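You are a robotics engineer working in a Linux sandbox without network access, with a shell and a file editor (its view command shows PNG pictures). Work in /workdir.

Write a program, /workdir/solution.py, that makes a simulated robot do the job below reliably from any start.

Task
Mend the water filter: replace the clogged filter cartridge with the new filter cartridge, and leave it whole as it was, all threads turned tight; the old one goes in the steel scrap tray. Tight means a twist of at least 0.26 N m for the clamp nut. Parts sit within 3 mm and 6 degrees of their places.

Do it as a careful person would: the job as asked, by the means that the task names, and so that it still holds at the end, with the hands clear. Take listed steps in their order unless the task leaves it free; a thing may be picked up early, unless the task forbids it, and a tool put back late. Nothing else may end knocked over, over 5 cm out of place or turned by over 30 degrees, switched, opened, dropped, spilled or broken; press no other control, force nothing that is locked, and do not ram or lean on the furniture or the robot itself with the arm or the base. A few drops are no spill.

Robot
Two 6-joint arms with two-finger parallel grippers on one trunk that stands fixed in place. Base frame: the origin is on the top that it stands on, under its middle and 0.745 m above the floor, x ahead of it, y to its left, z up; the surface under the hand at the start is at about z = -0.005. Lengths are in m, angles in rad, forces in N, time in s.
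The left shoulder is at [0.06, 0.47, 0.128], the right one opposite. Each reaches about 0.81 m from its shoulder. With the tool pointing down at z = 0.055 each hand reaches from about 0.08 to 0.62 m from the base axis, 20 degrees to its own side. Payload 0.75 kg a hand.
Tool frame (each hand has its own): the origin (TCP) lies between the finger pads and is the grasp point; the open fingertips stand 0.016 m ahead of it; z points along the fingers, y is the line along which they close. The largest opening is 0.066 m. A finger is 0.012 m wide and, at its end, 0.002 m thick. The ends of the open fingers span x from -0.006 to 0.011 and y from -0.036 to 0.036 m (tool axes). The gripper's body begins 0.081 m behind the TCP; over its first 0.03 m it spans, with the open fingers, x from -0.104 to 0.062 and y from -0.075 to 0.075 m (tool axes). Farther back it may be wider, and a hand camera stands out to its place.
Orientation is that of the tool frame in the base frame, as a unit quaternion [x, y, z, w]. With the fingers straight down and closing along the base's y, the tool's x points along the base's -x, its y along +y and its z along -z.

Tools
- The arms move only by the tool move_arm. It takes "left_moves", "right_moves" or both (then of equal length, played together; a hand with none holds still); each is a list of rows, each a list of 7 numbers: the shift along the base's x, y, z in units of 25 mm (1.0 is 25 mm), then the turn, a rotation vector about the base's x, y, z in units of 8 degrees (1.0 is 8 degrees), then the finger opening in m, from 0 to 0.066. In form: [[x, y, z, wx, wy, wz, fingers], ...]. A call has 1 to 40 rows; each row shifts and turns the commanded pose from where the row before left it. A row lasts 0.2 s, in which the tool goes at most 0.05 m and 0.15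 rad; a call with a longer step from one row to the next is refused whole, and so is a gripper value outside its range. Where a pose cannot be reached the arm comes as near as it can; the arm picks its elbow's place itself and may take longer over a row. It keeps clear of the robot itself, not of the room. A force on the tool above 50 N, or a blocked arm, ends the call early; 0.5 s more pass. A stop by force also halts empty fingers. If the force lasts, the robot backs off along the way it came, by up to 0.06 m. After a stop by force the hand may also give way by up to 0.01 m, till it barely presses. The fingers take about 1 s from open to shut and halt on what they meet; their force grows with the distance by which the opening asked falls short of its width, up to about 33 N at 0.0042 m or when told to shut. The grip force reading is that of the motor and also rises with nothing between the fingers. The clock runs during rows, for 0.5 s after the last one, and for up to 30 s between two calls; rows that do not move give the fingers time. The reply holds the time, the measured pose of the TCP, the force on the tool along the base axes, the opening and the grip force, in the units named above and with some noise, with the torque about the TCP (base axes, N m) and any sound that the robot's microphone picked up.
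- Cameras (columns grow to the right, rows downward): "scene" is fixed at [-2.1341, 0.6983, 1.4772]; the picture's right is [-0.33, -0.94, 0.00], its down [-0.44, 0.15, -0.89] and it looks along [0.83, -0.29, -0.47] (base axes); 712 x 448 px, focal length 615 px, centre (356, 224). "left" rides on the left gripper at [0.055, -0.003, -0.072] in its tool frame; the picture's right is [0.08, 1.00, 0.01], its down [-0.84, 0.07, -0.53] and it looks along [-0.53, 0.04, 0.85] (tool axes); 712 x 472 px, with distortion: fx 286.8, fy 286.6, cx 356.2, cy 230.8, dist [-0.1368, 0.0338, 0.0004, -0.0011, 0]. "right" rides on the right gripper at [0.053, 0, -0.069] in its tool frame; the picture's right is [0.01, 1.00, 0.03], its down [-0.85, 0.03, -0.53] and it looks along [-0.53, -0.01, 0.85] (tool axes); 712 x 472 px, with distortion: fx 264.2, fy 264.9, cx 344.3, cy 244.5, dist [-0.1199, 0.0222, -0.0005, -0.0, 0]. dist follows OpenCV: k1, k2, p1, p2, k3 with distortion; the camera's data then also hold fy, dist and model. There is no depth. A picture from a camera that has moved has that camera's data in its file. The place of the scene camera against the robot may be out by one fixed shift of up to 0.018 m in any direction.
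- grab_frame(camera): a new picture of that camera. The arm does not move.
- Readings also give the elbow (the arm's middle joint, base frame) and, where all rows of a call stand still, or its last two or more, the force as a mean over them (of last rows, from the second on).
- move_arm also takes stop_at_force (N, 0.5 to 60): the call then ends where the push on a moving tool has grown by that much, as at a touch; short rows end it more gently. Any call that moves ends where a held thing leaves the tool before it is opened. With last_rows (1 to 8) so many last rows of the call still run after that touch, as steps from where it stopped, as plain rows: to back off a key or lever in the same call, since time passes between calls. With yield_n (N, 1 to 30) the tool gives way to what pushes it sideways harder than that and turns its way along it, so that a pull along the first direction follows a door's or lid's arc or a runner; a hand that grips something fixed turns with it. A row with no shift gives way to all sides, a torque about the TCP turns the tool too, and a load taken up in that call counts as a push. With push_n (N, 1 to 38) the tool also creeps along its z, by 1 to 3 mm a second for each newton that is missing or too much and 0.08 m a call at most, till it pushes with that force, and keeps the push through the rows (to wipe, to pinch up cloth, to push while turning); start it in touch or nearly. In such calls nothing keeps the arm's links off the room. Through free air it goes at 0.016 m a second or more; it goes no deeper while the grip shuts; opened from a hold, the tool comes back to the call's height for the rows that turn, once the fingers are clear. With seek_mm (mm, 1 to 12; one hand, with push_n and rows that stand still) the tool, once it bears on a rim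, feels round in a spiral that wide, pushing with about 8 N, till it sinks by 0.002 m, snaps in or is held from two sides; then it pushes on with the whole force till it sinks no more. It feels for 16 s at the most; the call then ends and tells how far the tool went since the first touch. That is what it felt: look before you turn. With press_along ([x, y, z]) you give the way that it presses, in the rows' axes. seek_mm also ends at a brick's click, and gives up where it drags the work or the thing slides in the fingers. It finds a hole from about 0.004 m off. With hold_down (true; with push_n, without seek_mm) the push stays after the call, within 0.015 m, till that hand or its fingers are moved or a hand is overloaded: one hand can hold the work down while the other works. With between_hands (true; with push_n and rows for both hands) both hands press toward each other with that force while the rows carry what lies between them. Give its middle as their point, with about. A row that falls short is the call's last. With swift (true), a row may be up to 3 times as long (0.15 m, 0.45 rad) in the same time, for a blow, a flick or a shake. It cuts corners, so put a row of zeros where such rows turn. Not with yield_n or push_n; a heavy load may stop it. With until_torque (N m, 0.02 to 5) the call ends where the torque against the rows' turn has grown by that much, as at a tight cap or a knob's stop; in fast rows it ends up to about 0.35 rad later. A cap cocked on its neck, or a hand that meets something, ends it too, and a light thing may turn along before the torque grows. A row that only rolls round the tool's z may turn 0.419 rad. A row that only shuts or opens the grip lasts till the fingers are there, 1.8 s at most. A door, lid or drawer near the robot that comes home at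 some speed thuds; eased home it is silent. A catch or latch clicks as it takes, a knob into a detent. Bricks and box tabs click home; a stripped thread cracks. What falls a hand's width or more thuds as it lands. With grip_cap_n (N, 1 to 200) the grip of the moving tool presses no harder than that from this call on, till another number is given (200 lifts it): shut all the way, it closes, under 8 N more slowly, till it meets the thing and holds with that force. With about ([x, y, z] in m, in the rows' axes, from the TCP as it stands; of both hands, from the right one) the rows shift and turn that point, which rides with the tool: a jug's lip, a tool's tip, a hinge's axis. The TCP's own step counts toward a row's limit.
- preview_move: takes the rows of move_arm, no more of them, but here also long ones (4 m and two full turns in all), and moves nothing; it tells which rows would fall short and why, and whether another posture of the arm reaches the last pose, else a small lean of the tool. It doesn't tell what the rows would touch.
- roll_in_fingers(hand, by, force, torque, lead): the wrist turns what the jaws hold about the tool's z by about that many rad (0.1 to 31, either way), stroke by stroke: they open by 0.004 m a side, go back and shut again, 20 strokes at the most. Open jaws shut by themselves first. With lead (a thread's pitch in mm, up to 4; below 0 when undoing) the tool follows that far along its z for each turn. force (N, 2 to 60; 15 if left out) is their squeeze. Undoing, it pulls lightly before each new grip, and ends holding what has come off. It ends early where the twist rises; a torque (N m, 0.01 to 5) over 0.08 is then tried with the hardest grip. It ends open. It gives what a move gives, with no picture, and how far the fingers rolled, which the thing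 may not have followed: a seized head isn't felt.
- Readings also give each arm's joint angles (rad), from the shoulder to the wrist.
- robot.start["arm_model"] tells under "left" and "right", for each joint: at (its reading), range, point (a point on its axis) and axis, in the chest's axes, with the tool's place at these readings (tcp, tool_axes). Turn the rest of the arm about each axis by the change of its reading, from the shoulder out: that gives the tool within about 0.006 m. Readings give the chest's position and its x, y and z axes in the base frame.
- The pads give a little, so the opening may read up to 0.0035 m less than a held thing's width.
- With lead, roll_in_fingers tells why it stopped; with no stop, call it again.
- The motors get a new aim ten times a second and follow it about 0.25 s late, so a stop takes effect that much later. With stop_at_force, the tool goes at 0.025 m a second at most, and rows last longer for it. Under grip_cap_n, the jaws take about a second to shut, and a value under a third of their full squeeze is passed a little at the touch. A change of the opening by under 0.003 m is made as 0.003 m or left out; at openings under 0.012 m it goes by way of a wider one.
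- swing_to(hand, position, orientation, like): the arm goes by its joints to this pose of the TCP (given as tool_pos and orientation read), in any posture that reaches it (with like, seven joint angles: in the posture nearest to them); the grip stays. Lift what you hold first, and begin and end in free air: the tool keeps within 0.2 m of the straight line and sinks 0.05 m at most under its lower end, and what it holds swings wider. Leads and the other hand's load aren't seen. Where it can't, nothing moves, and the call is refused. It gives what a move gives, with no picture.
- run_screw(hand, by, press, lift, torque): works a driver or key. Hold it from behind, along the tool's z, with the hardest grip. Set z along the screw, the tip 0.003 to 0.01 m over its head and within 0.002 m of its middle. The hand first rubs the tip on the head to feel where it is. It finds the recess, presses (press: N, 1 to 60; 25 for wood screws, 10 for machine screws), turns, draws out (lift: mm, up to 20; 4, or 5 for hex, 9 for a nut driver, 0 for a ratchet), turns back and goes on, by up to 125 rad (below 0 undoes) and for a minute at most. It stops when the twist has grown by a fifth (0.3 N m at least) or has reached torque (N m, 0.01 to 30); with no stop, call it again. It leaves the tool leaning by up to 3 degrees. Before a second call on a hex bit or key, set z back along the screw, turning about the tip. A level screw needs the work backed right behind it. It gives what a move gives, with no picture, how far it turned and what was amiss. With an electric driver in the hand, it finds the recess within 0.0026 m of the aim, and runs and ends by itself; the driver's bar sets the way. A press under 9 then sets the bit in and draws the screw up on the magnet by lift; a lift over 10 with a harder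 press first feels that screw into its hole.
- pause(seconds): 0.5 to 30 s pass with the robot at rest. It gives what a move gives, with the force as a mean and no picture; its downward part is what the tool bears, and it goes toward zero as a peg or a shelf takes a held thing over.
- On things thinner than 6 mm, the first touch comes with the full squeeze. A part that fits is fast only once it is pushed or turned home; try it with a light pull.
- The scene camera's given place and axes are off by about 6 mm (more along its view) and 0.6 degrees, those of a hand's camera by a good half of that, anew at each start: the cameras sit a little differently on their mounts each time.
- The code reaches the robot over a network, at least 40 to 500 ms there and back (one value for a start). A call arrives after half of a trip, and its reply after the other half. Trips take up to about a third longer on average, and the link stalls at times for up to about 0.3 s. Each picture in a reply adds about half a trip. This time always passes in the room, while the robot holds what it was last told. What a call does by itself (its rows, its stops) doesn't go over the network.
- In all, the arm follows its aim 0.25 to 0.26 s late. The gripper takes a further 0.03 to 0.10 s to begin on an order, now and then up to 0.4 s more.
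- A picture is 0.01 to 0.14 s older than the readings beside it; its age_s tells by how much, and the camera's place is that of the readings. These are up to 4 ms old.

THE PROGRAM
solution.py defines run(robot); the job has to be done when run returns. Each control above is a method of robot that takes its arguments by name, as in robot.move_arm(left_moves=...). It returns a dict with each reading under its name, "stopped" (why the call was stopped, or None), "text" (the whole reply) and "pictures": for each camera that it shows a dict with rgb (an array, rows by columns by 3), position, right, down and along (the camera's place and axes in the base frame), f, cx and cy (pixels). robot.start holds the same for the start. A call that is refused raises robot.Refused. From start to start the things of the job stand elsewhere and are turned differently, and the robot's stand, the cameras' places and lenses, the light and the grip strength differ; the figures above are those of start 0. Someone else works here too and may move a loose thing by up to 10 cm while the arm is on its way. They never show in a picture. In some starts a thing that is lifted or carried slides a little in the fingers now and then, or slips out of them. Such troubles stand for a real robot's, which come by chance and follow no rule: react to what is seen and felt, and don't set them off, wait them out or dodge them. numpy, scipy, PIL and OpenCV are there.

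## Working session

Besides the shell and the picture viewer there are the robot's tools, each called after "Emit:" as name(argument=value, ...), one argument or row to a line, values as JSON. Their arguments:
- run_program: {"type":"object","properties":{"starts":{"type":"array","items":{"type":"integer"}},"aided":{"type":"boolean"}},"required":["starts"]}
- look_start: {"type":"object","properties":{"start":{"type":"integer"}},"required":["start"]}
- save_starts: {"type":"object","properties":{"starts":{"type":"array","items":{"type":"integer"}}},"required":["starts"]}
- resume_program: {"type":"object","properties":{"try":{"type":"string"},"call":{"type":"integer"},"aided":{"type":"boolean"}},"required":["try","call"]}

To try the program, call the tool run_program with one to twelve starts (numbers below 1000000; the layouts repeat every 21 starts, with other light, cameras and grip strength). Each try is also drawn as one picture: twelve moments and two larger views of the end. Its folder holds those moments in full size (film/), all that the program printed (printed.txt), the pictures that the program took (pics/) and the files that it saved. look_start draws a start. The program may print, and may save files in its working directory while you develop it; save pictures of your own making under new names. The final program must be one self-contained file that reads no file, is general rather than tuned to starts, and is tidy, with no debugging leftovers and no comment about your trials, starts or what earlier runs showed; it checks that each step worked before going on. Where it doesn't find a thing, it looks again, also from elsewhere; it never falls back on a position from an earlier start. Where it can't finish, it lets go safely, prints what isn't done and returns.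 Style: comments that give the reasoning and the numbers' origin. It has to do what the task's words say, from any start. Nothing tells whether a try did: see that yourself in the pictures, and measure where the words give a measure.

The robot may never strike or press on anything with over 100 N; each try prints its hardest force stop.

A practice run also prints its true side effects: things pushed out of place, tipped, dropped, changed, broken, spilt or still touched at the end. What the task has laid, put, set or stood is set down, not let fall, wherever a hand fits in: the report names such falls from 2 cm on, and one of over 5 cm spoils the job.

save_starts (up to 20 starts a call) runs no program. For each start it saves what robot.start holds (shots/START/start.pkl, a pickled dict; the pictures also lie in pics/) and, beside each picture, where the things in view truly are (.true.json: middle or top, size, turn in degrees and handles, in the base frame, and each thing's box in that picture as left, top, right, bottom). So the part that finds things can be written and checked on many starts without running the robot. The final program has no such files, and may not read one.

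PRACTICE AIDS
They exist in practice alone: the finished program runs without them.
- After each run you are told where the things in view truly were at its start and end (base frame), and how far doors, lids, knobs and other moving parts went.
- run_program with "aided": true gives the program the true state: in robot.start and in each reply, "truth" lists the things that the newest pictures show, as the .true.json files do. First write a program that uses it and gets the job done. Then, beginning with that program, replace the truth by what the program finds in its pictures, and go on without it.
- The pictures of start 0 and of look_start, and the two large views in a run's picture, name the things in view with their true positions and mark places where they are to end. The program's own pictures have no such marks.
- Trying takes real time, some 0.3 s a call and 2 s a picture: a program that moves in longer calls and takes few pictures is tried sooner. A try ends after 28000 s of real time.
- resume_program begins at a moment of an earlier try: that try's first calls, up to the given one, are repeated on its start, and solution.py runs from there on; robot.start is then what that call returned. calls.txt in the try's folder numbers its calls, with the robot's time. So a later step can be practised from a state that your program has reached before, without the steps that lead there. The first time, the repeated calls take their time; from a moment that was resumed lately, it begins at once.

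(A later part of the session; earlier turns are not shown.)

```bash
cd /workdir && cat src/55_things.py src/58_table.py
```

```text
# ------------------------------------------------------------- loose things

SEEN = 0.6          # the share of a thing's outline that has to lie on edges
LIKELY = 0.9        # the backing that one picture with a share of 0.75 gives
CERTAIN = 1.3       # and that of three such pictures or two clear ones
Find = collections.namedtuple('Find', 'score pose view')


def best_of(finds):
    return max(finds, key=lambda find: find.score)


class Thing:
    """A loose thing: its shape, a test of its colour, and the pose in which it was last seen."""
    # How free a fit is in the thing's place (m), turn (rad), and length and width (shares).
    FREE = (0.01, 0.01, 0.003, 0.03, 0.03, 1e-5, 1e-5, 1e-5)
    REACHES = (10, 6, 4, 3, 2)

    def __init__(self, name, shape, scale, coloured, attitudes):
        self.name, self.shape, self.coloured = name, shape, coloured
        self.size = frame(scale=scale)
        self.corners = scale * np.vstack([piece.corners for piece in shape.pieces])
        self.radius, self.height = self.corners.max(0)[1:]
        self.middle = frame((0, 0, self.height / 2))
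        self.attitudes = [frame(turn=(0, 0, yaw * DEG)) @ frame(turn=(0, lean * DEG, 0)) for lean, yaw in attitudes]
        self.pose = None
        self.false_leads = []       # where it was thought to be, but a close look did not find it
        self.blocked = []           # tool poses in which the fingers did not get round it
        self.sure = True            # once it was lost, false till it is seen from nearby, standing upright

    def centre(self, pose=None):
        return ((self.pose if pose is None else pose) @ self.middle)[:3, 3]

    def refine(self, view, pose, spread=None, reaches=None):
        """Fit a guessed pose to a picture."""
        back = inv(view.camera())

        def moved(values):
            return pose @ self.middle @ frame(values[:3], values[3:6], np.r_[1 + values[6:], 1]) @ inv(self.middle)

        result = fit([(view, self.shape)], lambda values: [back @ moved(values) @ self.size],
                     np.zeros(8), spread or self.FREE, reaches or self.REACHES)
        found = moved(result.values)
        pixels = view.outline(self.shape, back @ found @ self.size)[1]
        if len(pixels) < 30:
            return Find(0.0, pose, view)
        colour = np.median(view.colours((0.7 * pixels + 0.3 * pixels.mean(0))[None])[0], axis=0)
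        DEV['colour'] = colour  #DEV
        return Find(result.support[0] * (1 if self.coloured(*colour) else 0.5), found, view)

    def probes(self, places, steps=(-0.01, 0.0, 0.01)):
        """For each place, some points round where the thing's middle would be."""
        return places[:, None] + grid(steps, steps, self.height / 2).reshape(1, -1, 3)

    def likely(self, view, places):
        """Those of the places at or beside which the picture has this thing's colour rather than table."""
        if not len(places):
            return places
        points = self.probes(places)
        pixels = view.project(points)
        alike = self.coloured(*np.moveaxis(view.colours(pixels), -1, 0))
        return places[np.sum(alike & view.shows(pixels) & ~view.sees_table_through(points), axis=1) >= 2]

    def search(self, view, places, attitudes=None, tries=4):
        """Seek the thing at rest near any of the places, which lie 25 mm apart."""
        rests = [attitude @ inv(self.middle) for attitude in attitudes or self.attitudes]
        rests = [above(rest, -carry(rest, self.corners)[:, 2].min()) for rest in rests]
        guesses = [frame(place) @ rest @ self.size for place in self.likely(view, places) for rest in rests]
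        eye, tried, finds = view.camera()[:3, 3], [], []
        for score, guess, swung in view.slide(self.shape, guesses, int(view.focal[0] * 0.017 / (eye[2] - self.height)) + 2):
            if score < 0.25 or len(tried) == tries:
                break
            # Go along the line of sight back to the height at which the thing was thought to rest.
            old, new = (self.centre(pose @ inv(self.size)) - eye for pose in (guess, swung))
            pose = stepped(guess @ inv(self.size), new * old[2] / new[2] - old)
            if all(norm((pose - other)[:3, 3]) > 0.008 or norm((pose - other)[:3, 2]) > 0.1 for other in tried):
                tried.append(pose)
                finds.append(self.refine(view, pose, reaches=(6, 4, 3, 2)))
        return [find for find in finds if find.score > SEEN]

    def backed(self, finds):
        """The finds, best first, each with its score raised by all pictures that show the same place."""
        ranked = []
        for find in finds:
            scores = {other.view: other.score for other in sorted(finds, key=lambda other: other.score)
                      if norm(self.centre(other.pose) - self.centre(find.pose)) < max(0.014, 0.4 * self.radius)}
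            ranked.append(find._replace(score=find.score + sum(score - SEEN for score in scores.values())))
        return sorted(ranked, key=lambda find: -find.score)


class Tray(Thing):
    FREE = (0.01, 0.01, 0.0005, 0.002, 0.002, 0.1, 0.04, 0.04)
    REACHES = (6, 4, 3, 2)

    def __init__(self):
        super().__init__('scrap tray', TRAY, 1.0, lambda r, g, b: True, [(0, yaw) for yaw in range(0, 180, 10)])

    def refine(self, view, pose, spread=None, reaches=None):
        """Many things have four straight edges; the tray also has table round it and none in it."""
        score, pose, _ = super().refine(view, pose, spread, reaches)
        rim = self.shape.pieces[0].rows[None, :, :3]
        outside = [view.sees_table_through(carry(pose, rim * (1.25, 1.25, up))) for up in (0, 1)]
        inside = view.sees_table_through(carry(pose, rim * (0.8, 0.8, 1)))
        return Find(score - 0.5 * max(0.8 - np.mean(outside[0] | outside[1]), 0) - 2 * inside.mean(), pose, view)

    def holds(self, part):
        """Its middle lies 10 mm within the rim, and no higher than that of a standing cartridge."""
        return np.all(np.abs(carry(inv(self.pose), part.centre())) < self.corners[0] + (-0.01, -0.01, 0.012))


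class Part(Thing):
    """A part of the filter; all figures are given in mm. seat: the height of its foot on the housing.
    Upright, it is taken with the fingertips at `tips` over its foot, where it has that width; else at
    its waist, where it is widest. bore_at: where its bore begins."""
    ON_ROD = (1e-4, 1e-4, 0.008, 0.001, 0.001, 1e-5, 1e-5, 1e-5)
    LEVEL = (0.002, 0.002, 1e-4, 0.003, 0.003, 1e-5, 1e-5, 1e-5)
    HELD = (0.005, 0.0015, 0.008, 0.008, 0.04, 1e-5, 1e-5, 1e-5)       # the pads set it square across
    # Lean and its direction (degrees). Where both ends are alike, the first half of them will do.
    ATTITUDES = [(lean, yaw) for lean, step in ((0, 360), (45, 45), (90, 22.5), (135, 45), (180, 360))
                 for yaw in np.arange(0, 360, step)]

    def __init__(self, name, shape, scale, coloured, seat, width, tips, waist, bore_at=0):
        self.reversible = shape in (CARTRIDGE, COLLAR)
        super().__init__(name, shape, scale, coloured, self.ATTITUDES[:len(self.ATTITUDES) // (1 + self.reversible)])
        self.seat, self.width, self.tips, self.waist, self.bore_at = np.array([seat, width, tips, waist, bore_at]) * MM * scale
        # The pads' middle lies 2 mm off the tool's axis; only the nut, which is turned, goes on the axis.
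        self.hold = frame((2 * MM * (shape is not NUT), 0, TIPS + self.tips), (0, np.pi, 0))

    def reversed(self, pose):
        """The pose with the ends swapped."""
        return pose @ frame((0, 0, self.height), (0, np.pi, 0))


class Bowl(Part):
    """Clear plastic: about a tenth of its outline is too faint to show, and it is the same either way up."""

    def refine(self, view, pose, spread=None, reaches=None):
        score, pose, _ = super().refine(view, pose, spread, reaches)
        if not self.sure and self.bore_shows(view, self.reversed(pose)) > 1.5 * self.bore_shows(view, pose) + 3:
            pose = self.reversed(pose)
        return Find(score / 0.9, pose, view)

    def bore_shows(self, view, pose):
        """By how many grey levels the bore in the closed end stands out from nearly all that is round it."""
        ring, steps = self.shape.pieces[0].out[::6], np.arange(-3, 4) * MM
        middles = grid(steps, steps, self.bore_at).reshape(-1, 1, 3)
        inner, outer = (view.colours(view.project(carry(pose, middles + radius * MM * ring))) for radius in (2, 7.5))
        change = inner - outer
        return max(np.percentile((change * unit(change.mean(1, keepdims=True))).sum(2), 15, axis=1).max(), 0)


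# ---------------------------------------------------------- room on the table

class Table:
    """What stands on the table, and how near the hands would come to it."""
    CELL = 5 * MM
    TALLEST = 0.29          # the hands start above everything
    MARGIN = 0.03
    TOUCHING = 3.0
    CORNER = np.array([-0.15, -0.62])
    XS, YS = np.arange(-0.15, 0.62, CELL), np.arange(-0.62, 0.62, CELL)

    def __init__(self, housing, views):
        self.housing, self.level, self.things = housing, housing.table, []
        self.heights = np.full((len(self.XS), len(self.YS)), self.TALLEST, np.float32)
        self.carve(views)
        self.taken = self.heights > 0
        self.forget(HOUSING, housing.pose)
        self.update()

    def carve(self, views):
        """Air through which a camera sees bare table is free. All else is taken to be filled."""
        for height in np.arange(0, self.TALLEST, 0.01):
            points = grid(self.XS, self.YS, self.level + height)
            for view in views:
                self.heights[view.sees_table_through(points) & (self.heights > height)] = height
        self.heights = cv2.morphologyEx(self.heights, cv2.MORPH_OPEN, np.ones((3, 3)))

    def distances(self, mask):
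        """For each cell, how far the nearest one of the mask is."""
        return cv2.distanceTransform((~mask).astype(np.uint8), cv2.DIST_L2, 5) * self.CELL

    def relief(self, shape, pose):
        heights = np.zeros_like(self.heights)
        for piece in shape.pieces:
            corners = carry(pose, piece.corners)
            cells = np.round((corners[:, :2] - self.CORNER) / self.CELL)[:, ::-1].astype(np.int32)
            top = float(corners[:, 2].max() - self.level)
            heights = np.maximum(heights, cv2.fillConvexPoly(0 * heights, cv2.convexHull(cells), top))
        return heights

    def forget(self, shape, pose):
        """Take a thing whose shape is known out of the rough map."""
        away = self.distances(self.relief(shape, pose) > 0)
        self.heights[away < 0.018] = 0

    def update(self, but=None):
        """Work out, for each cell of air, how far the nearest thing is."""
        reliefs = [self.relief(thing.shape, thing.pose @ thing.size) for thing in self.things if thing is not but]
        heights = np.max([self.heights, self.relief(HOUSING, self.housing.pose), *reliefs], axis=0)
        self.space = self.distances(self.taken | (heights > 0))
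        across = np.array([self.distances(heights > z) for z in np.arange(0, self.TALLEST + 0.1, self.CELL)])
        self.room = across = np.minimum(across, 0.1)
        for layers in range(1, 16):
            below = np.concatenate([across[:layers], across[:-layers]])
            self.room = np.minimum(self.room, np.hypot(below, np.float32(layers * self.CELL)))

    def places(self, mask, step=5):
        return grid(self.XS, self.YS, self.level)[::step, ::step][mask[::step, ::step]]

    def crowding(self, arm, pose, opening, carried=()):
        """0 where hand, forearm and carried points (tool frame) keep their distance; TOUCHING for each touch."""
        fingers = [(0, side * (opening / 2 / MM + out), z, radius) for side in (-1, 1)
                   for out, z, radius in ((1, 12, 4), (6, -5, 9), (10, -25, 16), (15, -55, 25))]
        body = [(x, y, -96, 15) for x in (-90, -45, 0, 47) for y in (-60, 0, 60)]
        balls = np.array(fingers + body + [(55, 0, -70, 18), (0, 0, -170, 60)]) * MM      # camera and wrist
        wrist = carry(pose, arm.wrist)
        back = arm.shoulder - wrist
        slope = np.arctan2(back[2], norm(back[:2])) + np.arccos(min(norm(back) / arm.length, 1))
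        forearm = wrist + np.outer((0.05, 0.1, 0.15), np.r_[unit(back[:2]) * np.cos(slope), np.sin(slope)])
        points = np.vstack([carry(pose, [*balls[:, :3], *carried]), forearm])
        radii = np.r_[balls[:, 3], np.zeros(len(carried)), [0.04] * 3]
        cells = np.round((points - (*self.CORNER, self.level)) / self.CELL).astype(int)[:, (2, 0, 1)]
        room = self.room[tuple(np.clip(cells, 0, np.array(self.room.shape) - 1).T)] - radii
        return np.sum(np.maximum(1 - room / self.MARGIN, 0) ** 2 + (self.TOUCHING - 1) * np.maximum(1 - room / 0.004, 0))

    def cost(self, arm, pose, opening, hover=0.0):
        """Crowding, and lack of reach. The robot keeps the gripper's body 0.175 m from the shoulder's axis."""
        if abs(arm.wrist_turn(pose)) > 155 * DEG:
            return np.inf
        cramped = 0.175 - norm((carry(pose, (-0.03, 0, -0.11)) - arm.shoulder)[:2])
        return self.crowding(arm, pose, opening) + 150 * max(arm.overreach(above(pose, hover)), cramped, 0)

    def best_yaw(self, arm, position, opening, liking=0.02, step=15, pitch=0.0):
        """The cost and heading with the most room for a hand here; by liking, the camera looks ahead."""
        return min((self.cost(arm, tool_pose(position, yaw, pitch), opening) + liking * abs(yaw), yaw)
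                   for yaw in np.arange(-180, 180, step) * DEG)

    def floors(self, places):
        """The places, raised to the housing's top where they lie within its outline."""
        block = HOUSING.pieces[0].corners
        local = carry(inv(self.housing.pose), places)[:, :2]
        on_top = np.all((local > block.min(0)[:2]) & (local < block.max(0)[:2]), axis=1)
        return np.c_[places[:, :2], np.where(on_top, self.housing.pose[2, 3], self.level)]

    def travel(self, arm, goal):
        """Up, across and down to the goal, no higher than the things in the way ask for."""
        self.update(but=arm.part)
        carried = carry(arm.held, arm.part.corners[::len(arm.part.corners) // 24]) if arm.part else ()

        def crowding(poses):
            return np.array([self.crowding(arm, pose, max(arm.opening, arm.fingers), carried) for pose in poses])

        def climb(pose, top):
            """A leaning hand straightens in the upper half of its way."""
            stops = above(pose, (top - pose[2, 3]) / 2), tool_pose((*pose[:2, 3], top), heading(pose))
            return [pose] + [arm.within_reach(stop) for stop in stops]

        lowest, choices = max(arm.pose[2, 3], goal[2, 3]), []
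        for height in np.arange(lowest, max(0.36, lowest + MM), 0.02):
            up, down = climb(arm.pose, height), climb(goal, height)[::-1]
            choices.append((crowding(arm.way(up + down)[1:-1]).sum() + 5 * (height - lowest), height, up, down))
        _, _, up, down = min(choices)
        log('  travel', arm.side, mm(goal[:3, 3]), round(heading(goal) / DEG), 'cost %.2f height %.3f' % min(choices)[:2])  #DEV
        descent = arm.way(down)
        tight = crowding(descent) > self.TOUCHING
        if not tight[-1]:
            return arm.go(*up[1:], *down)
        log('  TIGHT', crowding(descent).round(1))  #DEV
        arm.go(*up[1:], *descent[:max(tight.argmax(), 1)])      # feel the rest of the way
        if arm.sink(goal, touch=2 * TOUCH) > 0.01:
            raise OutOfReach('something is in the way of the %s hand' % arm.side)
```

```bash
cd /workdir && head -c 29000 src/70_job.py
```

```text
# ------------------------------------------------------------------ the job

class Grasp(collections.namedtuple('Grasp', 'cost pose way rise width opening')):
    """The tool comes to its pose along `way`; the part then rises so far over the fingertips."""

    def clear_by(self, distance):
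        return stepped(self.pose, -(self.rise + distance) * self.way)


class Job:
    # Where the left hand looks round from (x, y, z, heading in degrees); the right one mirrors it.
    # All lie at about the height at which the hands start. The last is out of the other hand's way.
    LOOKOUTS = ((0.15, 0.08, 0.31, 0), (0.27, 0.11, 0.31, -60), (0.22, 0.10, 0.31, -160), (0.33, 0.22, 0.34, -150),
                (0.20, 0.30, 0.33, -90), (0.09, 0.26, 0.34, 0), (0.22, 0.29, 0.35, 0))
    HOVER = 0.03            # how high the hand stops over what it is about to touch
    MEETING = (0.26, 0, 0.36)   # where the hands pass a part: midway, and over everything
    SQUARE = 8 * DEG        # a part that slants more in the fingers is set down and taken anew
    TOPPLED = 75 * DEG      # from this slant on there is room for the other hand to take it
    LEAN = 35 * DEG         # the gripper's body stays above the fingertips up to this lean
    STRETCH = 0.09          # how much farther a hand reaches that leans outward
    TIGHT = 0.26            # N m, as the task asks
    PITCH = 1.25 * MM       # of the rod's M8 thread
    THREAD_START = 97 * MM  # the nut's foot, over the housing, when it rests loose on the thread

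    def __init__(self, robot):
        self.robot = robot
        self.arms = [Arm(robot, 'left'), Arm(robot, 'right')]
        self.active = None
        self.to_do = ['the whole job']

    # ---- finding things

    def lookout(self, arm, index, turn=0):
        x, y, z, yaw = self.LOOKOUTS[index]
        return tool_pose((x, y * arm.sign, z), (yaw + turn) * arm.sign * DEG)

    @staticmethod
    def viewpoint(arm, target, turn, back=0.0):
        """A pose at the lookouts' height, away from trunk and shoulder, from which the target shows
        clear of the fingers. The wrist has that turn (degrees), and the hand stands back by so much."""
        yaw = arm.bearing(frame(target)) + arm.sign * turn * DEG
        x, y = np.clip(target[:2] - back * np.array([np.cos(yaw), np.sin(yaw)]), (0.15, -0.3), (1, 0.3))
        pose = arm.within_reach(tool_pose((x, y, 0.3), yaw))
        gaze = pose[:3, :3] @ (-np.sin(18 * DEG), 0, np.cos(18 * DEG))
        lean = 1.2 * np.cross(gaze, unit(target - (pose @ arm.mount())[:3, 3]))     # leaning also shifts the camera
        return arm.within_reach(stepped(pose, np.r_[0, 0, 0, lean / max(1, norm(lean) / (20 * DEG))]))

    def survey(self):
        """Look round with both hands, calibrate them on the housing, and map the table."""
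        self.arms[0].go(self.lookout(self.arms[0], -1))
        views = []
        for turn in (0, -25, 25):
            for arm in self.arms[::-1]:
                for index in range(len(self.LOOKOUTS)):
                    arm.go(self.lookout(arm, index, turn))
                    views.append(arm.look())
                find_mount(arm, views[-len(self.LOOKOUTS):])
                find_table_looks(arm, views[-len(self.LOOKOUTS):])
            self.housing = housing = Housing.find(views[::-1])
            if housing:
                break
        else:
            raise Trouble('the filter was not found')
        housing.add_views(views)
        self.worker, self.helper = sorted(self.arms, key=lambda arm: norm(arm.shoulder - housing.pose[:3, 3]))
        middle, closer = carry(housing.pose, (0.04, 0, 0)), []
        for arm in (self.helper, self.worker):
            for turn in (-70, 0, 70):
                arm.go(self.viewpoint(arm, middle, turn))
                closer.append(arm.look())
            if arm is self.helper:
                arm.go(self.lookout(arm, -1))
        housing.add_views(closer)
        self.active, self.views = self.worker, views + closer
        self.table = Table(housing, self.views)

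    def take_stock(self):
        scale, table = self.housing.scale, self.table
        self.nut = Part('clamp nut', NUT, scale, lambda r, g, b: (g < 70) & (r < 1.5 * b + 8), 90, 36, 3, 14)
        self.collar = Part('sealing collar', COLLAR, scale, lambda r, g, b: (r > 2.3 * b + 40) & (r > g), 77, 28, 2.5, 6.5)
        self.bowl = Bowl('filter bowl', BOWL, scale, lambda r, g, b: (r < 1.9 * b) & (g > 45), 0, 58, 50, 33, 72)
        self.baffle = Part('baffle disc', BAFFLE, scale, lambda r, g, b: (g > 1.4 * r) & (g > b), 55, 24, 7.5, 2.5)
        self.old = Part('clogged cartridge', CARTRIDGE, scale, lambda r, g, b: (r > 1.55 * b) & (r > g), 0, 44, 28, 20)
        self.new = Part('new cartridge', CARTRIDGE, scale, lambda r, g, b: (r < 1.7 * b) & (g > 45), 0, 44, 28, 20)
        self.tray = Tray()
        table.things = [self.old, self.baffle, self.bowl, self.collar, self.nut]
        for part in table.things:
            part.pose = self.on_rod(part.seat)
        depth = table.distances(~table.taken)
        unknown = table.relief(HOUSING, self.housing.pose) == 0
        for thing, attitudes in ((self.tray, None), (self.new, self.new.attitudes[:1])):
            places = self.in_range(table.places(unknown & (np.abs(depth - thing.radius - 0.006) < 0.024)))
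            self.seek(thing, [find for view in self.views for find in thing.search(view, places, attitudes)])
            log('FOUND', thing.name, mm(thing.pose[:3, 3]), truth('tray') if thing is self.tray else truth('filter cartridge'))  #DEV
            table.forget(thing.shape, thing.pose @ thing.size)
            table.things.append(thing)
        table.update()
        self.rod_yaw = table.best_yaw(self.worker, self.on_rod(self.new.tips + TIPS)[:3, 3], OPEN, 0.5)[1]
        log('rod yaw', self.rod_yaw / DEG)  #DEV
        del self.views

    def in_range(self, places):
        near = np.min([norm((places - arm.shoulder)[:, :2], axis=1) for arm in self.arms], axis=0)
        return places[(near > 0.1) & (near < 0.66)]

    def other(self, arm):
        return self.helper if arm is self.worker else self.worker

    def on_rod(self, height):
        return frame(self.housing.pose[:3, 3] + (0, 0, height))

    def foot(self, part):
        return (part.pose - self.housing.pose)[2, 3]

    def is_on_rod(self, part):
        return norm((part.pose - self.housing.pose)[:2, 3]) < 0.008

    def look(self, arm):
        """A picture in which to find a thing, where the rod and the gauge may hide some of it."""
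        view = arm.look()
        view.covers.append((HOUSING, inv(view.camera()) @ self.housing.pose))
        return view

    def spot(self, arm, thing):
        """One close look: is the thing where it is thought to be, or just beside that place?"""
        view = self.look(arm)
        if thing.sure and self.is_on_rod(thing):
            # Its height shows best if it is held to the rod's axis; then allow for the play of its bore.
            find = thing.refine(view, self.on_rod(self.foot(thing)), thing.ON_ROD, (6, 4, 3, 2))
            find = thing.refine(view, find.pose, thing.LEVEL, (3, 2))
        else:
            find = thing.refine(view, thing.pose)
        if find.score < SEEN or not thing.sure:
            thing.sure = False
            places, attitudes = self.table.floors(thing.probes(thing.centre()[None], (-0.012, 0.012))[0]), None
            if self.is_on_rod(thing):
                places, attitudes = self.on_rod(thing.seat)[None, :3, 3], thing.attitudes[:1]
            find = best_of([find] + thing.search(view, places, attitudes, tries=10))
        log('  spot' if find.score > SEEN else '  NOTSEEN', thing.name, round(find.score, 2), mm(find.pose[:3, 3]), 'moved', mm(thing.centre(find.pose) - thing.centre()), 'tilt %.1f' % (tilt(find.pose) / DEG), DEV.get('colour') if thing.sure else 'UNSURE centre %s %s' % (mm(thing.centre(find.pose)), truth(thing.name.split()[-1]))); show(thing, find)  #DEV
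        if find.score > SEEN:
            thing.pose, thing.sure = find.pose, tilt(find.pose) < 2 * self.SQUARE
        return find.score > SEEN

    def seek(self, thing, finds=()):
        """Look closely where the thing was, then over the whole table from one lookout after another,
        and closely again at whatever may be it, till several pictures agree."""
        if len(thing.false_leads) > 3:
            raise Trouble('the %s was not found' % thing.name)
        finds, checked, views = list(finds), [], []
        lookouts = [(arm, self.lookout(arm, index))
                    for arm in (self.active, self.other(self.active)) for index in range(len(self.LOOKOUTS))]
        while True:
            ranked = thing.backed(finds)
            leads = [thing.centre(find.pose) for find in ranked if find.score > LIKELY]
            log('    leads', [(round(float(f.score), 2), mm(thing.centre(f.pose)).tolist(), round(tilt(f.pose) / DEG)) for f in ranked if f is ranked[0] or norm((f.pose - ranked[0].pose)[:2, 3]) > 0.07][:2])  #DEV
            if thing.pose is not None:
                leads.insert(0, thing.centre())
            leads = [lead for lead in leads if all(norm((lead - other)[:2]) > 0.05 for other in checked)]
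            if ranked and ranked[0].score > (CERTAIN if leads or lookouts else LIKELY):
                thing.pose, thing.sure = ranked[0].pose, False
                log('  SEARCH', thing.name, len(checked), len(lookouts), round(ranked[0].score, 2), mm(thing.centre()), round(tilt(thing.pose) / DEG), truth(thing.name.split()[-1]))  #DEV
                return
            if leads:
                checked.append(np.r_[leads[0][:2], self.table.level])
                arm = min(self.arms, key=lambda hand: norm(hand.shoulder - leads[0]) - 0.15 * (hand is self.active))
                posts = [(arm, self.viewpoint(arm, checked[-1], turn, 0.06)) for turn in (70, 0, -70)]
            elif lookouts:
                posts = [lookouts.pop(0)]
            else:
                raise Trouble('the %s was not found' % thing.name)
            fresh = len(views)
            for arm, pose in posts:
                with contextlib.suppress(OutOfReach):
                    self.travel(arm, pose)
                    views.append(self.look(arm))
            self.table.carve(views[fresh:])
            for view in views[fresh:]:
                finds += self.scan(view, thing, views)

    def scan(self, view, thing, views):
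        """Search a picture for a lost thing, wherever none of the views shows bare table. Most likely it
        lies where the table was bare before; among other things' edges it has to match better."""
        table, span = self.table, np.array([-thing.radius, thing.radius])
        table.update(but=thing)
        others = [other.centre() for other in table.things if other not in (thing, self.tray) and not self.is_on_rod(other)]
        others += thing.false_leads
        groups = [(table.places(table.heights < 0.15), 0)]
        if thing is not self.tray:
            among = table.floors(table.places((table.space < 0.008) & (table.heights < 0.1)))
            groups = [(table.places(table.space >= 0.008), 0), (np.vstack([among, self.on_rod(thing.seat)[:3, 3]]), 0.15)]
        for places, doubt in groups:
            covered = ~np.any([other.sees_table_through(thing.probes(places)) for other in views], axis=0)
            whole = view.shows(view.project(thing.probes(places, span))).all(1)
            steep = norm((places - view.camera()[:3, 3])[:, :2], axis=1) < 0.35
            places = self.in_range(places[whole & steep & (covered.sum(1) >= min(thing.radius // 0.005, 7))])
            finds = [find._replace(score=find.score - doubt) for find in thing.search(view, places, tries=8)
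                     if find.score - doubt > SEEN and all(norm(thing.centre(find.pose) - other) > 0.018 for other in others)]
            if finds:
                break
        [show(thing, f) for f in sorted(finds, key=lambda f: f.score)]  #DEV
        return finds

    def locate(self, arm, thing):
        """True if it was seen without the hand having to move."""
        found = self.spot(arm, thing)
        if not found:
            self.seek(thing)
        return found

    def check_hold(self, arm):
        """Measure how the part sits in the fingers."""
        view, part = arm.look(), arm.part
        tool = view.tool()
        find = part.refine(view, tool @ arm.held, part.HELD, (6, 4, 3, 2))
        if find.score < 0.8:
            guesses = [tool @ frame((0, 0, slid), (0, turned, 0)) @ arm.held @ part.size
                       for slid in np.arange(-3, 19, 3) * MM for turned in np.arange(-30, 31, 6) * DEG]
            find = best_of([find] + [part.refine(view, guess @ inv(part.size), part.HELD, (4, 3, 2))
                                     for _, (_, _, guess) in zip(range(3), view.slide(part.shape, guesses, 16))])
        held = inv(tool) @ find.pose; log('  held', part.name, round(find.score, 2), mm((held - part.hold)[:3, 3]), 'change', mm((held - arm.held)[:3, 3]), 'tilt', (held[:2, 2] / DEG).round(1), 'open', mm(arm.opening - part.width)); show(part, find)  #DEV
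        if find.score > 0.45:
            arm.held = inv(tool) @ find.pose
        return view

    # ---- carrying things

    def travel(self, arm, goal):
        """One hand works at a time; the other waits on its own side."""
        if self.active is not arm:
            self.table.travel(self.active, self.lookout(self.active, -1))
            self.active = arm
        self.table.travel(arm, goal)

    @staticmethod
    def tool_for(place, yaw, held):
        """The tool's pose that has a part, held like this, upright at that place."""
        square = frame(held[:3, 3], np.cross(DOWN, held[:3, 2])) @ frame(turn=(0, np.pi, 0))
        return frame(place[:3, 3], (0, 0, yaw)) @ inv(square)

    def overreach(self, arm, part, place):
        """By how much the arm falls short of hovering, fingers down, over a part that stands there."""
        return arm.overreach(tool_pose(place[:3, 3] + (0, 0, part.height + TIPS + self.HOVER), 0))

    def plan_grasp(self, arm, part):
        """Choose how to take a part as it stands or lies. The hand leans only where its reach or the
        things round about ask for it, for a part taken aslant has to be set down and taken anew."""
        floor = max(carry(part.pose, part.corners)[:, 2].min(), self.table.level)
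        yaws, rolls, pitches = np.arange(-180, 180, 15), [0], [0, 7, -7, 15, -15, 25, -25, 33, -33]
        if tilt(part.pose) < 25 * DEG:
            depth = min((part.height - part.tips) / 2, 9 * MM)      # from the pads' hold to the fingertips
            hold, width = carry(part.pose, (0, 0, part.tips + depth)), part.width
        else:
            hold, width = carry(part.pose, (0, 0, part.waist)), 2 * part.radius
            depth = min(hold[2] - floor - 3 * MM, 9 * MM)
        if self.is_on_rod(part):
            yaws, pitches = [self.rod_yaw / DEG], [0]
        elif 25 * DEG < tilt(part.pose) < 155 * DEG:
            yaws = np.arctan2(part.pose[1, 2], part.pose[0, 2]) / DEG + np.array([0, 180])
            rolls = [0, 12, -12, 24, -24] if abs(part.pose[2, 2]) < 0.2 else rolls
        choices = []
        for yaw, roll, pitch, spare in itertools.product(yaws, rolls, pitches, (0.02, 0.01)):
            base, opening = frame(hold, (0, 0, yaw * DEG)) @ frame(turn=(roll * DEG, 0, 0)), min(width + spare, OPEN)
            pose = base @ tool_pose((0, 0, 0), 0, pitch * DEG) @ frame((-part.hold[0, 3], 0, depth - TIPS))
            if hold[2] - depth * base[2, 2] - abs(base[2, 1]) * opening / 2 < floor:
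                continue
            rise = carry(inv(base) @ part.pose, part.corners)[:, 2].max() + depth
            cost = (self.table.cost(arm, pose, opening, rise + self.HOVER) + 0.02 * abs(wrapped(yaw * DEG))
                    + 0.04 * (abs(pitch) + abs(roll)) + (abs(pitch) * DEG > self.SQUARE) + 0.7 * (spare < 0.02)
                    + 10 * sum(norm(gap(pose, other) / ([0.02] * 3 + [0.4] * 3)) < 1 for other in part.blocked))
            choices.append(Grasp(cost, pose, -base[:3, 2], rise, width, opening))
        return min(choices, key=lambda grasp: grasp.cost)

    def pick(self, arm, part):
        """Take a part off the table or the rod, unless it turns out to be somewhere else."""
        self.table.update(but=part)
        planned, expected, doubted = self.plan_grasp(arm, part), part.centre(), not part.sure
        arm.fingers = planned.opening
        self.travel(arm, planned.clear_by(self.HOVER))
        if not self.spot(arm, part):
            part.false_leads += [expected] * doubted
            return self.seek(part)
        part.false_leads.clear()
        if norm(part.centre() - expected) > 0.015:
            return
        self.table.update(but=part)
        grasp = self.plan_grasp(arm, part)
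        log('  grasp %.2f yaw %.0f lean %.0f' % (grasp.cost, heading(grasp.pose) / DEG, 180 - tilt(grasp.pose) / DEG), grasp.way, mm(grasp.opening - grasp.width))  #DEV
        arm.fingers = grasp.opening
        if norm(gap(grasp.pose, planned.pose)[3:]) > 5 * DEG:
            self.travel(arm, grasp.clear_by(self.HOVER))
        arm.trim(grasp.clear_by(3 * MM), min((grasp.opening - grasp.width) / 6, 1.2 * MM), 3 * MM)
        if arm.sink(grasp.pose, way=grasp.way) > 3 * MM:
            part.blocked += [grasp.pose] * (not self.is_on_rod(part))
            arm.go(grasp.clear_by(3 * MM))
            raise Mishap('the fingers did not get round the %s' % part.name)
        arm.seize(part, grasp.width)
        self.lift(arm, self.is_on_rod(part))

    def lift(self, arm, off_rod):
        """Straight up. Friction keeps a rising hand up to 10 mm under its command."""
        foot = (arm.pose @ arm.held)[2, 3]
        goal = carry(self.housing.pose, (0, 0, ROD_LENGTH))[2] if off_rod else foot
        arm.shift((0, 0, goal - foot + self.HOVER - arm.lag[2]))
        self.check_hold(arm)

    def meeting(self, giver):
        """The poses in which the giver offers its part, top first, and the other hand takes it: they
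        lean toward each other by half its slant each, with the two pairs of fingers at right angles."""
        taker, slant = self.other(giver), giver.slant
        if slant > 150 * DEG:       # upside down, either side may be uppermost; this one suits the wrist
            slant -= 2 * np.pi
        offer = tool_pose(self.MEETING, np.sign(slant) * giver.sign * np.pi / 2, -slant / 2)
        return offer, frame(turn=(0, 0, np.sign(slant) * taker.sign * np.pi / 2)) @ inv(giver.part.hold)

    def pass_over(self, giver):
        """Right a part that is held on its side or upside down: the other hand takes it by its top."""
        taker, part = self.other(giver), giver.part
        offer, take = self.meeting(giver)
        for arm in (taker, giver):
            self.travel(arm, self.lookout(arm, -1))
        try:
            giver.swing(offer)
            self.check_hold(giver)
            if norm(gap(self.meeting(giver)[0], offer)[3:]) > 15 * DEG:     # it lies otherwise than was thought
                return
            part.pose, taker.fingers = giver.pose @ giver.held, OPEN
            way, rise = -part.pose[:3, 2], part.height - part.tips
            taker.swing(stepped(part.pose @ take, -(rise + 0.08) * way))
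            taker.go(stepped(part.pose @ take, -(rise + 0.02) * way))
            view = taker.look()
            guesses = [stepped(part.pose, ahead * MM * way) @ part.size for ahead in (-6, 0, 6)]
            find = best_of([part.refine(view, pose, part.LEVEL[:2] + part.ON_ROD[2:], (4, 3, 2)) for pose in
                            [part.pose] + [swung @ inv(part.size) for _, _, swung in view.slide(part.shape, guesses, 20)]])
            log('  PASS', part.name, round(giver.slant / DEG), round(find.score, 2), mm((find.pose - part.pose)[:3, 3]), (gap(find.pose, part.pose)[3:] / DEG).round(1), giver.joints, taker.joints); show(part, find)  #DEV
            if find.score > SEEN:
                part.pose = stepped(part.pose, part.centre(find.pose) - part.centre())
            taker.fingers = min(2 * part.radius + 0.016, OPEN)
            taker.trim(stepped(part.pose @ take, -(rise + 4 * MM) * way), 1.2 * MM, 1.2 * MM)
            if taker.sink(part.pose @ take, 4 * MM, way, 3 * TOUCH) > 4 * MM:     # sideways, friction reads higher
                raise Mishap('the fingers did not get round the %s' % part.name)
            taker.seize(part, part.width)
            giver.part = None
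        finally:
            empty = giver if taker.part else taker
            empty.grip(OPEN)
            empty.shift(-0.08 * empty.pose[:3, 2])
            for arm in (empty, self.other(empty)):
                arm.swing(self.lookout(arm, -1))
        self.check_hold(taker)

    def free_place(self, arm, handing_over=False):
        """A bare place near the filter with room for this hand's part, and for the other hand if that is to take it."""
        table, part, choices = self.table, arm.part, []
        table.update(but=part)
        roomy = table.space > part.radius + 0.012
        for place, space in zip(table.places(roomy, 4), table.space[::4, ::4][roomy[::4, ::4]]):
            distance = norm(place[:2] - self.housing.pose[:2, 3])
            shoulder = min(norm(place[:2] - hand.shoulder[:2]) for hand in self.arms)     # under 0.22 m the elbow folds up
            if distance > 0.4 or place[0] < 0.03 or shoulder < 0.22 or self.overreach(arm, part, frame(place)) > -0.01:
                continue
            short = self.overreach(self.other(arm), part, frame(place)) + 0.01
            if handing_over and short > self.STRETCH:
                continue
            # Leave the strip that both hands reach free for handing over.
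            cost = 40 * max(short, 0) if handing_over else 10 * max(0.14 - short, 0)
            cost += 2 * distance + 2 * max(0.3 - shoulder, 0) + 8 * max(part.radius + 0.045 - space, 0)
            cost += sum(table.best_yaw(hand, place + (0, 0, part.tips + TIPS), min(part.width + 0.02, OPEN), step=30)[0]
                        for hand in (self.arms if handing_over else [arm]))
            choices.append((cost, tuple(place)))
        if not choices:
            raise Trouble('there is no room to put the %s down' % part.name)
        log('  place', part.name, '%.2f' % min(choices)[0], mm(min(choices)[1]), len(choices))  #DEV
        return frame(min(choices)[1])

    def placing(self, arm, place):
        """The tool's pose that has the held part resting at a place, as nearly upright as the hand may lean."""
        part = arm.part
        pitch = np.clip(-arm.slant, -self.LEAN, self.LEAN) * (abs(arm.slant) < self.TOPPLED)
        self.table.update(but=part)
        yaw = self.table.best_yaw(arm, carry(place, (0, 0, part.tips + TIPS)), min(arm.opening + 0.02, OPEN), pitch=pitch)[1]
        corners = carry(tool_pose((0, 0, 0), yaw, pitch) @ arm.held, part.corners)
        return tool_pose(place[:3, 3] - (*corners.mean(0)[:2], corners[:, 2].min()), yaw, pitch)

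    def set_down(self, arm, place):
        part = arm.part
        first = self.placing(arm, place)
        self.travel(arm, above(first, self.HOVER + 0.01))
        self.check_hold(arm)
        goal = self.placing(arm, place)
        if norm(gap(goal, first)[3:]) > 5 * DEG:
            arm.go(above(goal, self.HOVER + 0.01))
        arm.trim(above(goal, 0.012), 3 * MM, 4 * MM)
        if arm.sink(above(goal, -0.008), 3 * MM) > 0.014:
            self.lift(arm, False)
            self.table.taken |= self.table.relief(part.shape, place @ part.size) > 0
            raise Mishap('something is in the way of the %s' % part.name)
        self.let_go(arm)

    def let_go(self, arm):
        """Open, rise clear, and see that the part stands where it was put."""
        part = arm.part
        part.pose = arm.pose @ arm.held
        log('  let go', part.name, mm(part.pose[:3, 3]), 'table', mm(self.table.level))  #DEV
        top = carry(part.pose, part.corners)[:, 2].max()
        if self.is_on_rod(part):
            top = carry(self.housing.pose, (0, 0, ROD_LENGTH))[2]
        arm.release()
        arm.shift((0, 0, top + TIPS + self.HOVER - arm.pose[2, 3] - arm.lag[2]))
        self.locate(arm, part)

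    def fetch(self, arm, part):
        """Get a part upright and square into this hand, by way of the other one if need be."""
        other, handed_over = self.other(arm), False
        for _ in range(14):
            holder = arm if arm.part else other
            if holder.part is None:
                hands = (arm, other) if tilt(part.pose) < self.TOPPLED else (other, arm)
                shorts = [max(self.overreach(hand, part, part.pose), 0) for hand in hands]
                if min(shorts) > self.STRETCH + 0.02:
                    raise Trouble('the %s is out of reach' % part.name)
                self.pick(hands[0 if handed_over and shorts[0] < self.STRETCH else np.argmin(shorts)], part)
            elif abs(holder.slant) > self.TOPPLED:
                self.pass_over(holder)
            elif holder is other:
                self.set_down(other, self.free_place(other, True))
                handed_over = True
            elif abs(arm.slant) > self.SQUARE or not part.sure:
                self.set_down(arm, self.free_place(arm))
            else:
                return
        raise Mishap('the %s could not be taken' % part.name)

    def park(self, part):
        self.fetch(self.worker, part)
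        self.set_down(self.worker, self.free_place(self.worker))

    def scrap(self, part):
        tray = self.tray
        for _ in range(3):
            arm = min((self.worker, self.helper), key=lambda hand: max(self.overreach(hand, part, above(tray.pose, 0.05)), 0))
            self.fetch(arm, part)
            self.travel(arm, arm.within_reach(above(self.placing(arm, frame(tray.pose[:3, 3])), 0.16)))
            expected = tray.centre()
            self.locate(arm, tray)
            if norm(tray.centre() - expected) < 0.03:
                break
        self.set_down(arm, frame((*tray.pose[:2, 3], self.table.level + 4 * MM)))
        self.travel(arm, arm.within_reach(above(arm.pose, 0.1)))
        self.locate(arm, tray)
        if not tray.holds(part):
            raise Mishap('the %s is not in the tray' % part.name)

    # ---- work on the rod

    def threading(self, foot):
        """The tool's pose that has the held part's foot at this height on the rod."""
        return self.tool_for(self.on_rod(foot), self.rod_yaw, self.worker.held)

    def work_down(self, seat):
        """Lower the held part. Where it catches on an edge, stir it under light pressure till it drops;
        once the rod is through it, only rocking moves its foot. The joints' friction swallows about 3 mm."""
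        arm, radius, highest = self.worker, 0, np.inf
        while radius < 7 * MM:
            arm.sink(self.threading(seat + 9 * MM))
            left = arm.sink(self.threading(seat - 3 * MM), 2 * MM) - 3 * MM
            if left < 2.5 * MM:
                return True
            log('  STIR', mm(radius), 'left', mm(left))  #DEV
            if left < highest - 2.5 * MM:
                self.check_hold(arm)        # it may only have slid in the fingers
                radius, highest = 3.5 * MM, left
            else:
                through = seat + left + arm.part.bore_at < ROD_LENGTH * self.housing.scale - 5 * MM
                arm.ease(TOUCH + 1)
                arm.stir(0 if through else radius, radius / 0.1 if through else 0)
                radius += MM
        return False

    def thread_on(self, part, seat):
        """Bring a part over the rod and down to that height."""
        arm, rod = self.worker, ROD_LENGTH * self.housing.scale
        self.fetch(arm, part)
        self.travel(arm, self.threading(rod + self.HOVER))
        self.check_hold(arm)
        if part.bore_at:
            arm.trim(self.threading(rod - 0.015), 1.5 * MM, 4 * MM)
            arm.sink(self.threading(rod - part.bore_at + 0.012))
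        if arm.pressed() < TOUCH:
            arm.trim(self.threading(rod - part.bore_at + 3 * MM))
        if not self.work_down(seat):
            self.lift(arm, True)
            raise Mishap('the %s did not go down the rod' % part.name)

    def mount(self, part):
        self.thread_on(part, part.seat)
        self.let_go(self.worker)
        self.check_seat(part)

    def check_seat(self, part):
        log('MOUNTED', part.name, mm(self.foot(part) - part.seat))  #DEV
        if not self.is_on_rod(part) or abs(self.foot(part) - part.seat) > 3 * MM:
            raise Mishap('the %s is not in its seat' % part.name)

    def over_nut(self):
        nut = self.nut
        return self.tool_for(self.on_rod(nut.seat + nut.height + self.HOVER), self.rod_yaw, nut.hold)

    def look_at_nut(self):
        self.travel(self.worker, self.over_nut())
        self.locate(self.worker, self.nut)

    def regrip_nut(self, foot, wrist_tu
```

```bash
cd /workdir && tail -c +29001 src/70_job.py; cat src/90_dev.py; cat drops.py; cat ed.py; cat ev.sh
```

```text
rn):
        arm, nut = self.worker, self.nut
        arm.grip(nut.width + 0.016)
        arm.roll(wrist_turn - arm.wrist_turn(arm.pose))
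        arm.trim(self.tool_for(self.on_rod(foot), heading(arm.pose), nut.hold), MM, 2 * MM)
        arm.grip(0)
        if abs(arm.opening - nut.width + 2 * MM) > 4 * MM:
            raise Mishap('the fingers missed the nut')

    def undo_nut(self):
        arm, nut, swing = self.worker, self.nut, 135 * DEG
        if self.is_on_rod(nut):
            self.look_at_nut()
        if arm.part or not self.is_on_rod(nut):
            return
        foot, free = self.foot(nut), self.THREAD_START * self.housing.scale
        for _ in range(20):
            self.regrip_nut(min(foot, free), -swing)
            arm.roll(2 * swing)
            foot += self.PITCH * swing / np.pi
            nut.pose = self.on_rod(min(foot, free))
            log('  stroke', mm(foot), 'twist %.2f' % arm.twist, arm.force, mm(arm.opening), 'z', mm(arm.pose[2, 3]))  #DEV
            if foot > free:
                before, pull = arm.pose, 0.016 - arm.lag[2]
                arm.shift((0, 0, pull), 4 * MM)
                log('  pull', mm(arm.pose[2, 3] - before[2, 3]), arm.force)  #DEV
                if arm.pose[2, 3] - before[2, 3] > 4 * MM:
                    arm.part, arm.held = nut, nut.hold
                    self.lift(arm, True)
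                    return
                arm.shift((0, 0, -pull))
        raise Mishap('the nut did not come off')

    def wind_up(self):
        """Turn the seated nut on in small steps. The twist is read at rest, where the wrist's friction
        adds up to 0.1 N m. The aim is twice what is asked; less will do if the pads begin to slide."""
        most = 0
        for _ in range(14):
            self.worker.roll(-0.06)
            most = max(most, self.worker.twist)
            log('  wind %.2f' % self.worker.twist)  #DEV
            if most > 2 * self.TIGHT + 0.05:
                break
        return most > self.TIGHT + 0.13

    def tighten_nut(self):
        arm, nut, swing = self.worker, self.nut, 135 * DEG
        foot, stopped = self.THREAD_START * self.housing.scale, False
        self.undo_nut()
        self.thread_on(nut, foot)
        arm.release()
        for _ in range(18):
            nut.pose, nut.sure = self.on_rod(foot), True
            self.regrip_nut(foot, swing)
            if stopped and self.wind_up():
                break
            arm.sink(above(arm.pose, -4 * MM))
            angle = arm.wrist_turn(arm.pose) + swing
            stopped = arm.roll(-angle, 0.14, until_torque=0.2)
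            foot = max(foot - self.PITCH * angle / (2 * np.pi), nut.seat)
            log('  stroke', mm(foot), 'twist %.2f' % arm.twist, arm.force, mm(arm.opening), 'z', mm(arm.pose[2, 3]))  #DEV
        else:
            raise Mishap('the nut did not get tight')
        arm.release()
        arm.shift((0, 0, nut.height + self.HOVER))
        self.look_at_nut()
        self.check_seat(nut)

    # ---- the whole of it

    def back_off(self, arm):
        """Open an empty hand and raise it clear of whatever it was at."""
        if not arm.part:
            arm.grip(max(arm.fingers, arm.opening + 0.016))
            arm.shift((0, 0, np.clip(0.3 - arm.pose[2, 3], 0, 0.06)))
            arm.fingers = OPEN

    def attempt(self, step, *parts):
        """Each step begins from wherever its part is, so after a mishap it is simply taken again."""
        for count in range(6):
            log('=====', step.__name__, [getattr(p, 'name', '') for p in parts]); DEV['step'](step.__name__, [p for p in parts if isinstance(p, Thing)], count)  #DEV
            try:
                if count:
                    self.back_off(self.active)
                return step(*parts)
            except Mishap as mishap:
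                log('MISHAP', mishap)  #DEV
                reason = mishap
        raise Trouble(reason)

    def work(self):
        self.survey()
        self.take_stock()
        if DEV.get('survey'): return  #DEV
        if DEV.get('test'): return DEV['test'](self)  #DEV
        self.travel(self.worker, self.over_nut())
        self.housing.add_views([self.worker.look()])
        # The filter goes together in the leaflet's order, and comes apart in the reverse of it.
        covers = [self.baffle, self.bowl, self.collar]
        steps = [('undo the clamp nut', self.undo_nut),
                 *(('take off the ' + part.name, self.park, part) for part in [self.nut] + covers[::-1]),
                 ('put the clogged cartridge in the tray', self.scrap, self.old),
                 *(('fit the ' + part.name, self.mount, part) for part in [self.new] + covers),
                 ('turn the clamp nut tight', self.tighten_nut)]
        self.to_do = [words for words, *_ in steps]
        for _, step, *parts in steps:
            self.attempt(step, *parts)
            self.to_do.pop(0)

    def clear_hands(self):
        """Set down whatever is still held, and leave the hands open and high."""
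        for arm in self.arms:
            with contextlib.suppress(Trouble):
                self.attempt(lambda: arm.part and self.set_down(arm, self.free_place(arm)))
        if self.active:
            with contextlib.suppress(Trouble):
                self.attempt(self.back_off, self.active)
                self.attempt(self.travel, self.active, self.lookout(self.active, -1))


def run(robot):
    job = Job(robot)
    DEV['state']['job'] = job  #DEV
    try:
        job.work()
    except (Mishap, Trouble, robot.Refused) as reason:
        log(traceback.format_exc())  #DEV
        print('Stopped because %s. Not done: %s.' % (reason, '; '.join(job.to_do)))
    job.clear_hands()

def extra(r): return {k: v for k, v in r.items() if not k.startswith(('left_', 'right_', 'chest', 'left joints', 'right joints', 'head')) and not k.startswith('stop') and k not in ('text', 'time', 'truth', 'pictures', 'stopped')}  #DEV
def truth(*names):  #DEV
    return ' | '.join('%s %s tilt %s yaw %s' % (t['name'], t.get('centre'), t.get('tilt'), t['yaw']) for t in DEV['truth'] or [] if 'centre' in t and any(n == t['name'] or (n in t['name'] and ' ' not in n) for n in names))  #DEV
class Spy:  #DEV
    def __init__(s, robot): s.r = robot; s.start = robot.start; s.Refused = robot.Refused; DEV['truth'] = robot.start.get('truth')  #DEV
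    def __getattr__(s, name):  #DEV
        if name.startswith('__') or name == 'r': raise AttributeError(name)  #DEV
        def call(**k):  #DEV
            r = getattr(s.r, name)(**k); DEV['calls'] += name != 'preview_move'; DEV['t'] = r.get('time', DEV['t']); DEV['truth'] = r.get('truth', DEV['truth'])  #DEV
            if name == "move_arm" and extra(r): log('   >', name, r['stopped'], extra(r))  #DEV
            return r  #DEV
        return call  #DEV
    def __getstate__(s): return {}  #DEV
def keep(v):  #DEV
    w = View.__new__(View); w.__dict__.update({k: x for k, x in v.__dict__.items() if k not in ('rgb', 'blocked')}); w.truth = DEV['truth']; w.call = DEV['calls']; w.errors = v.arm.errors.copy(); w.fits = v.fits = []; v.index = len(DEV['views']); DEV['views'].append(w)  #DEV
def show(thing, f): f.view.fits.append((thing.shape, inv(f.view.camera()) @ f.pose @ thing.size))  #DEV
DEV.setdefault('step', lambda *a: 0)  #DEV
_run = run  #DEV
def run(robot):  #DEV
    t0 = time.process_time()  #DEV
    try: _run(Spy(robot))  #DEV
    except Exception: log(traceback.format_exc()); print(traceback.format_exc().splitlines()[-1][:150])  #DEV
    log('cpu', time.process_time() - t0)  #DEV
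    open('log.txt', 'w').write('\n'.join(DEV['log']) + '\n')  #DEV
    import io, sys  #DEV
    class P(pickle.Pickler):  #DEV
        def persistent_id(s, o): return 'V%d' % o.index if type(o) is View and 'rgb' in o.__dict__ else 'fn' if type(o).__name__ == 'function' and o.__name__ == '<lambda>' else o.__name__ if isinstance(o, type) and globals().get(o.__name__) is o and o.__name__ != 'Rotation' else None  #DEV
    with open('dev.pkl', 'wb') as f: P(f, 4).dump(dict(views=DEV['views'], state=DEV['state']))  #DEV
_follow = Arm.follow
DROP = dict(armed=None, done=set())
def _step(name, parts, k):
    key = (name, parts[0].name) if parts else (name, 'clamp nut')
    if key not in DROP['done'] and DROP['want'](*key): DROP['armed'] = key
DEV['step'] = _step
def follow(self, way):
    if DROP['armed'] and self.part:
        rng = DROP.setdefault('rng', np.random.default_rng(int(abs(self.errors[3]) * 1e6)))
        DROP['done'].add(DROP['armed']); DROP['armed'] = None
        high = [i for i, p in enumerate(way) if p[2, 3] > max(q[2, 3] for q in way) - 0.02]
        _follow(self, way[:int(high[0] + rng.uniform(0.5, 1) * (high[-1] - high[0])) + 2])
        turn = np.r_[0, 0, 0, self.command[:3, 1] * rng.uniform(0.15, 0.45) * rng.choice([-1, 1])]
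        up = max(0.15 - self.pose[2, 3], 0)
        self.shift(turn + (0, 0, up, 0, 0, 0))
        part, self.part = self.part, None
        part.pose = self.pose @ self.held
        self.grip(OPEN); self.shift(-turn)
        part.sure = False; raise Mishap('the %s slipped out of the fingers' % part.name)
    _follow(self, way)
Arm.follow = follow
DROP['want'] = lambda step, part: step in ('park', 'scrap') or part == 'new cartridge'
def sub(path, old, new, count=1):
    s=open(path).read()
    assert s.count(old)>=1, ('missing', path, old[:70])
    assert count!=1 or s.count(old)==1, ('many', path, old[:70])
    open(path,'w').write(s.replace(old,new))
def between(path, start, end, new):
    s=open(path).read()
    assert s.count(start)==1, ('start', s.count(start), start)
    i=s.index(start); j=s.index(end,i+1) if end else len(s)
    open(path,'w').write(s[:i]+new+s[j:])
#!/bin/bash
for d in runs/$1_start*; do echo "-- ${d#runs/} wind: $(grep -h ' wind ' $d/log.txt | awk '{printf "%s ",$5}') seat: $(grep -h MOUNTED $d/log.txt | awk '{printf "%s ",$NF}') stirs $(grep -c STIR $d/log.txt)"; grep -h "MISHAP\|SEARCH\|SHORT\|PASS\|NOTSEEN\|TIGHT" $d/log.txt | grep -v "v19\]" | grep -v "NOTSEEN[a-z ]* 0\.[012]" | sed 's/ [0-9]*s v/ v/; s/  */ /g' | cut -c1-${2:-110} | head -${3:-9}; done
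```

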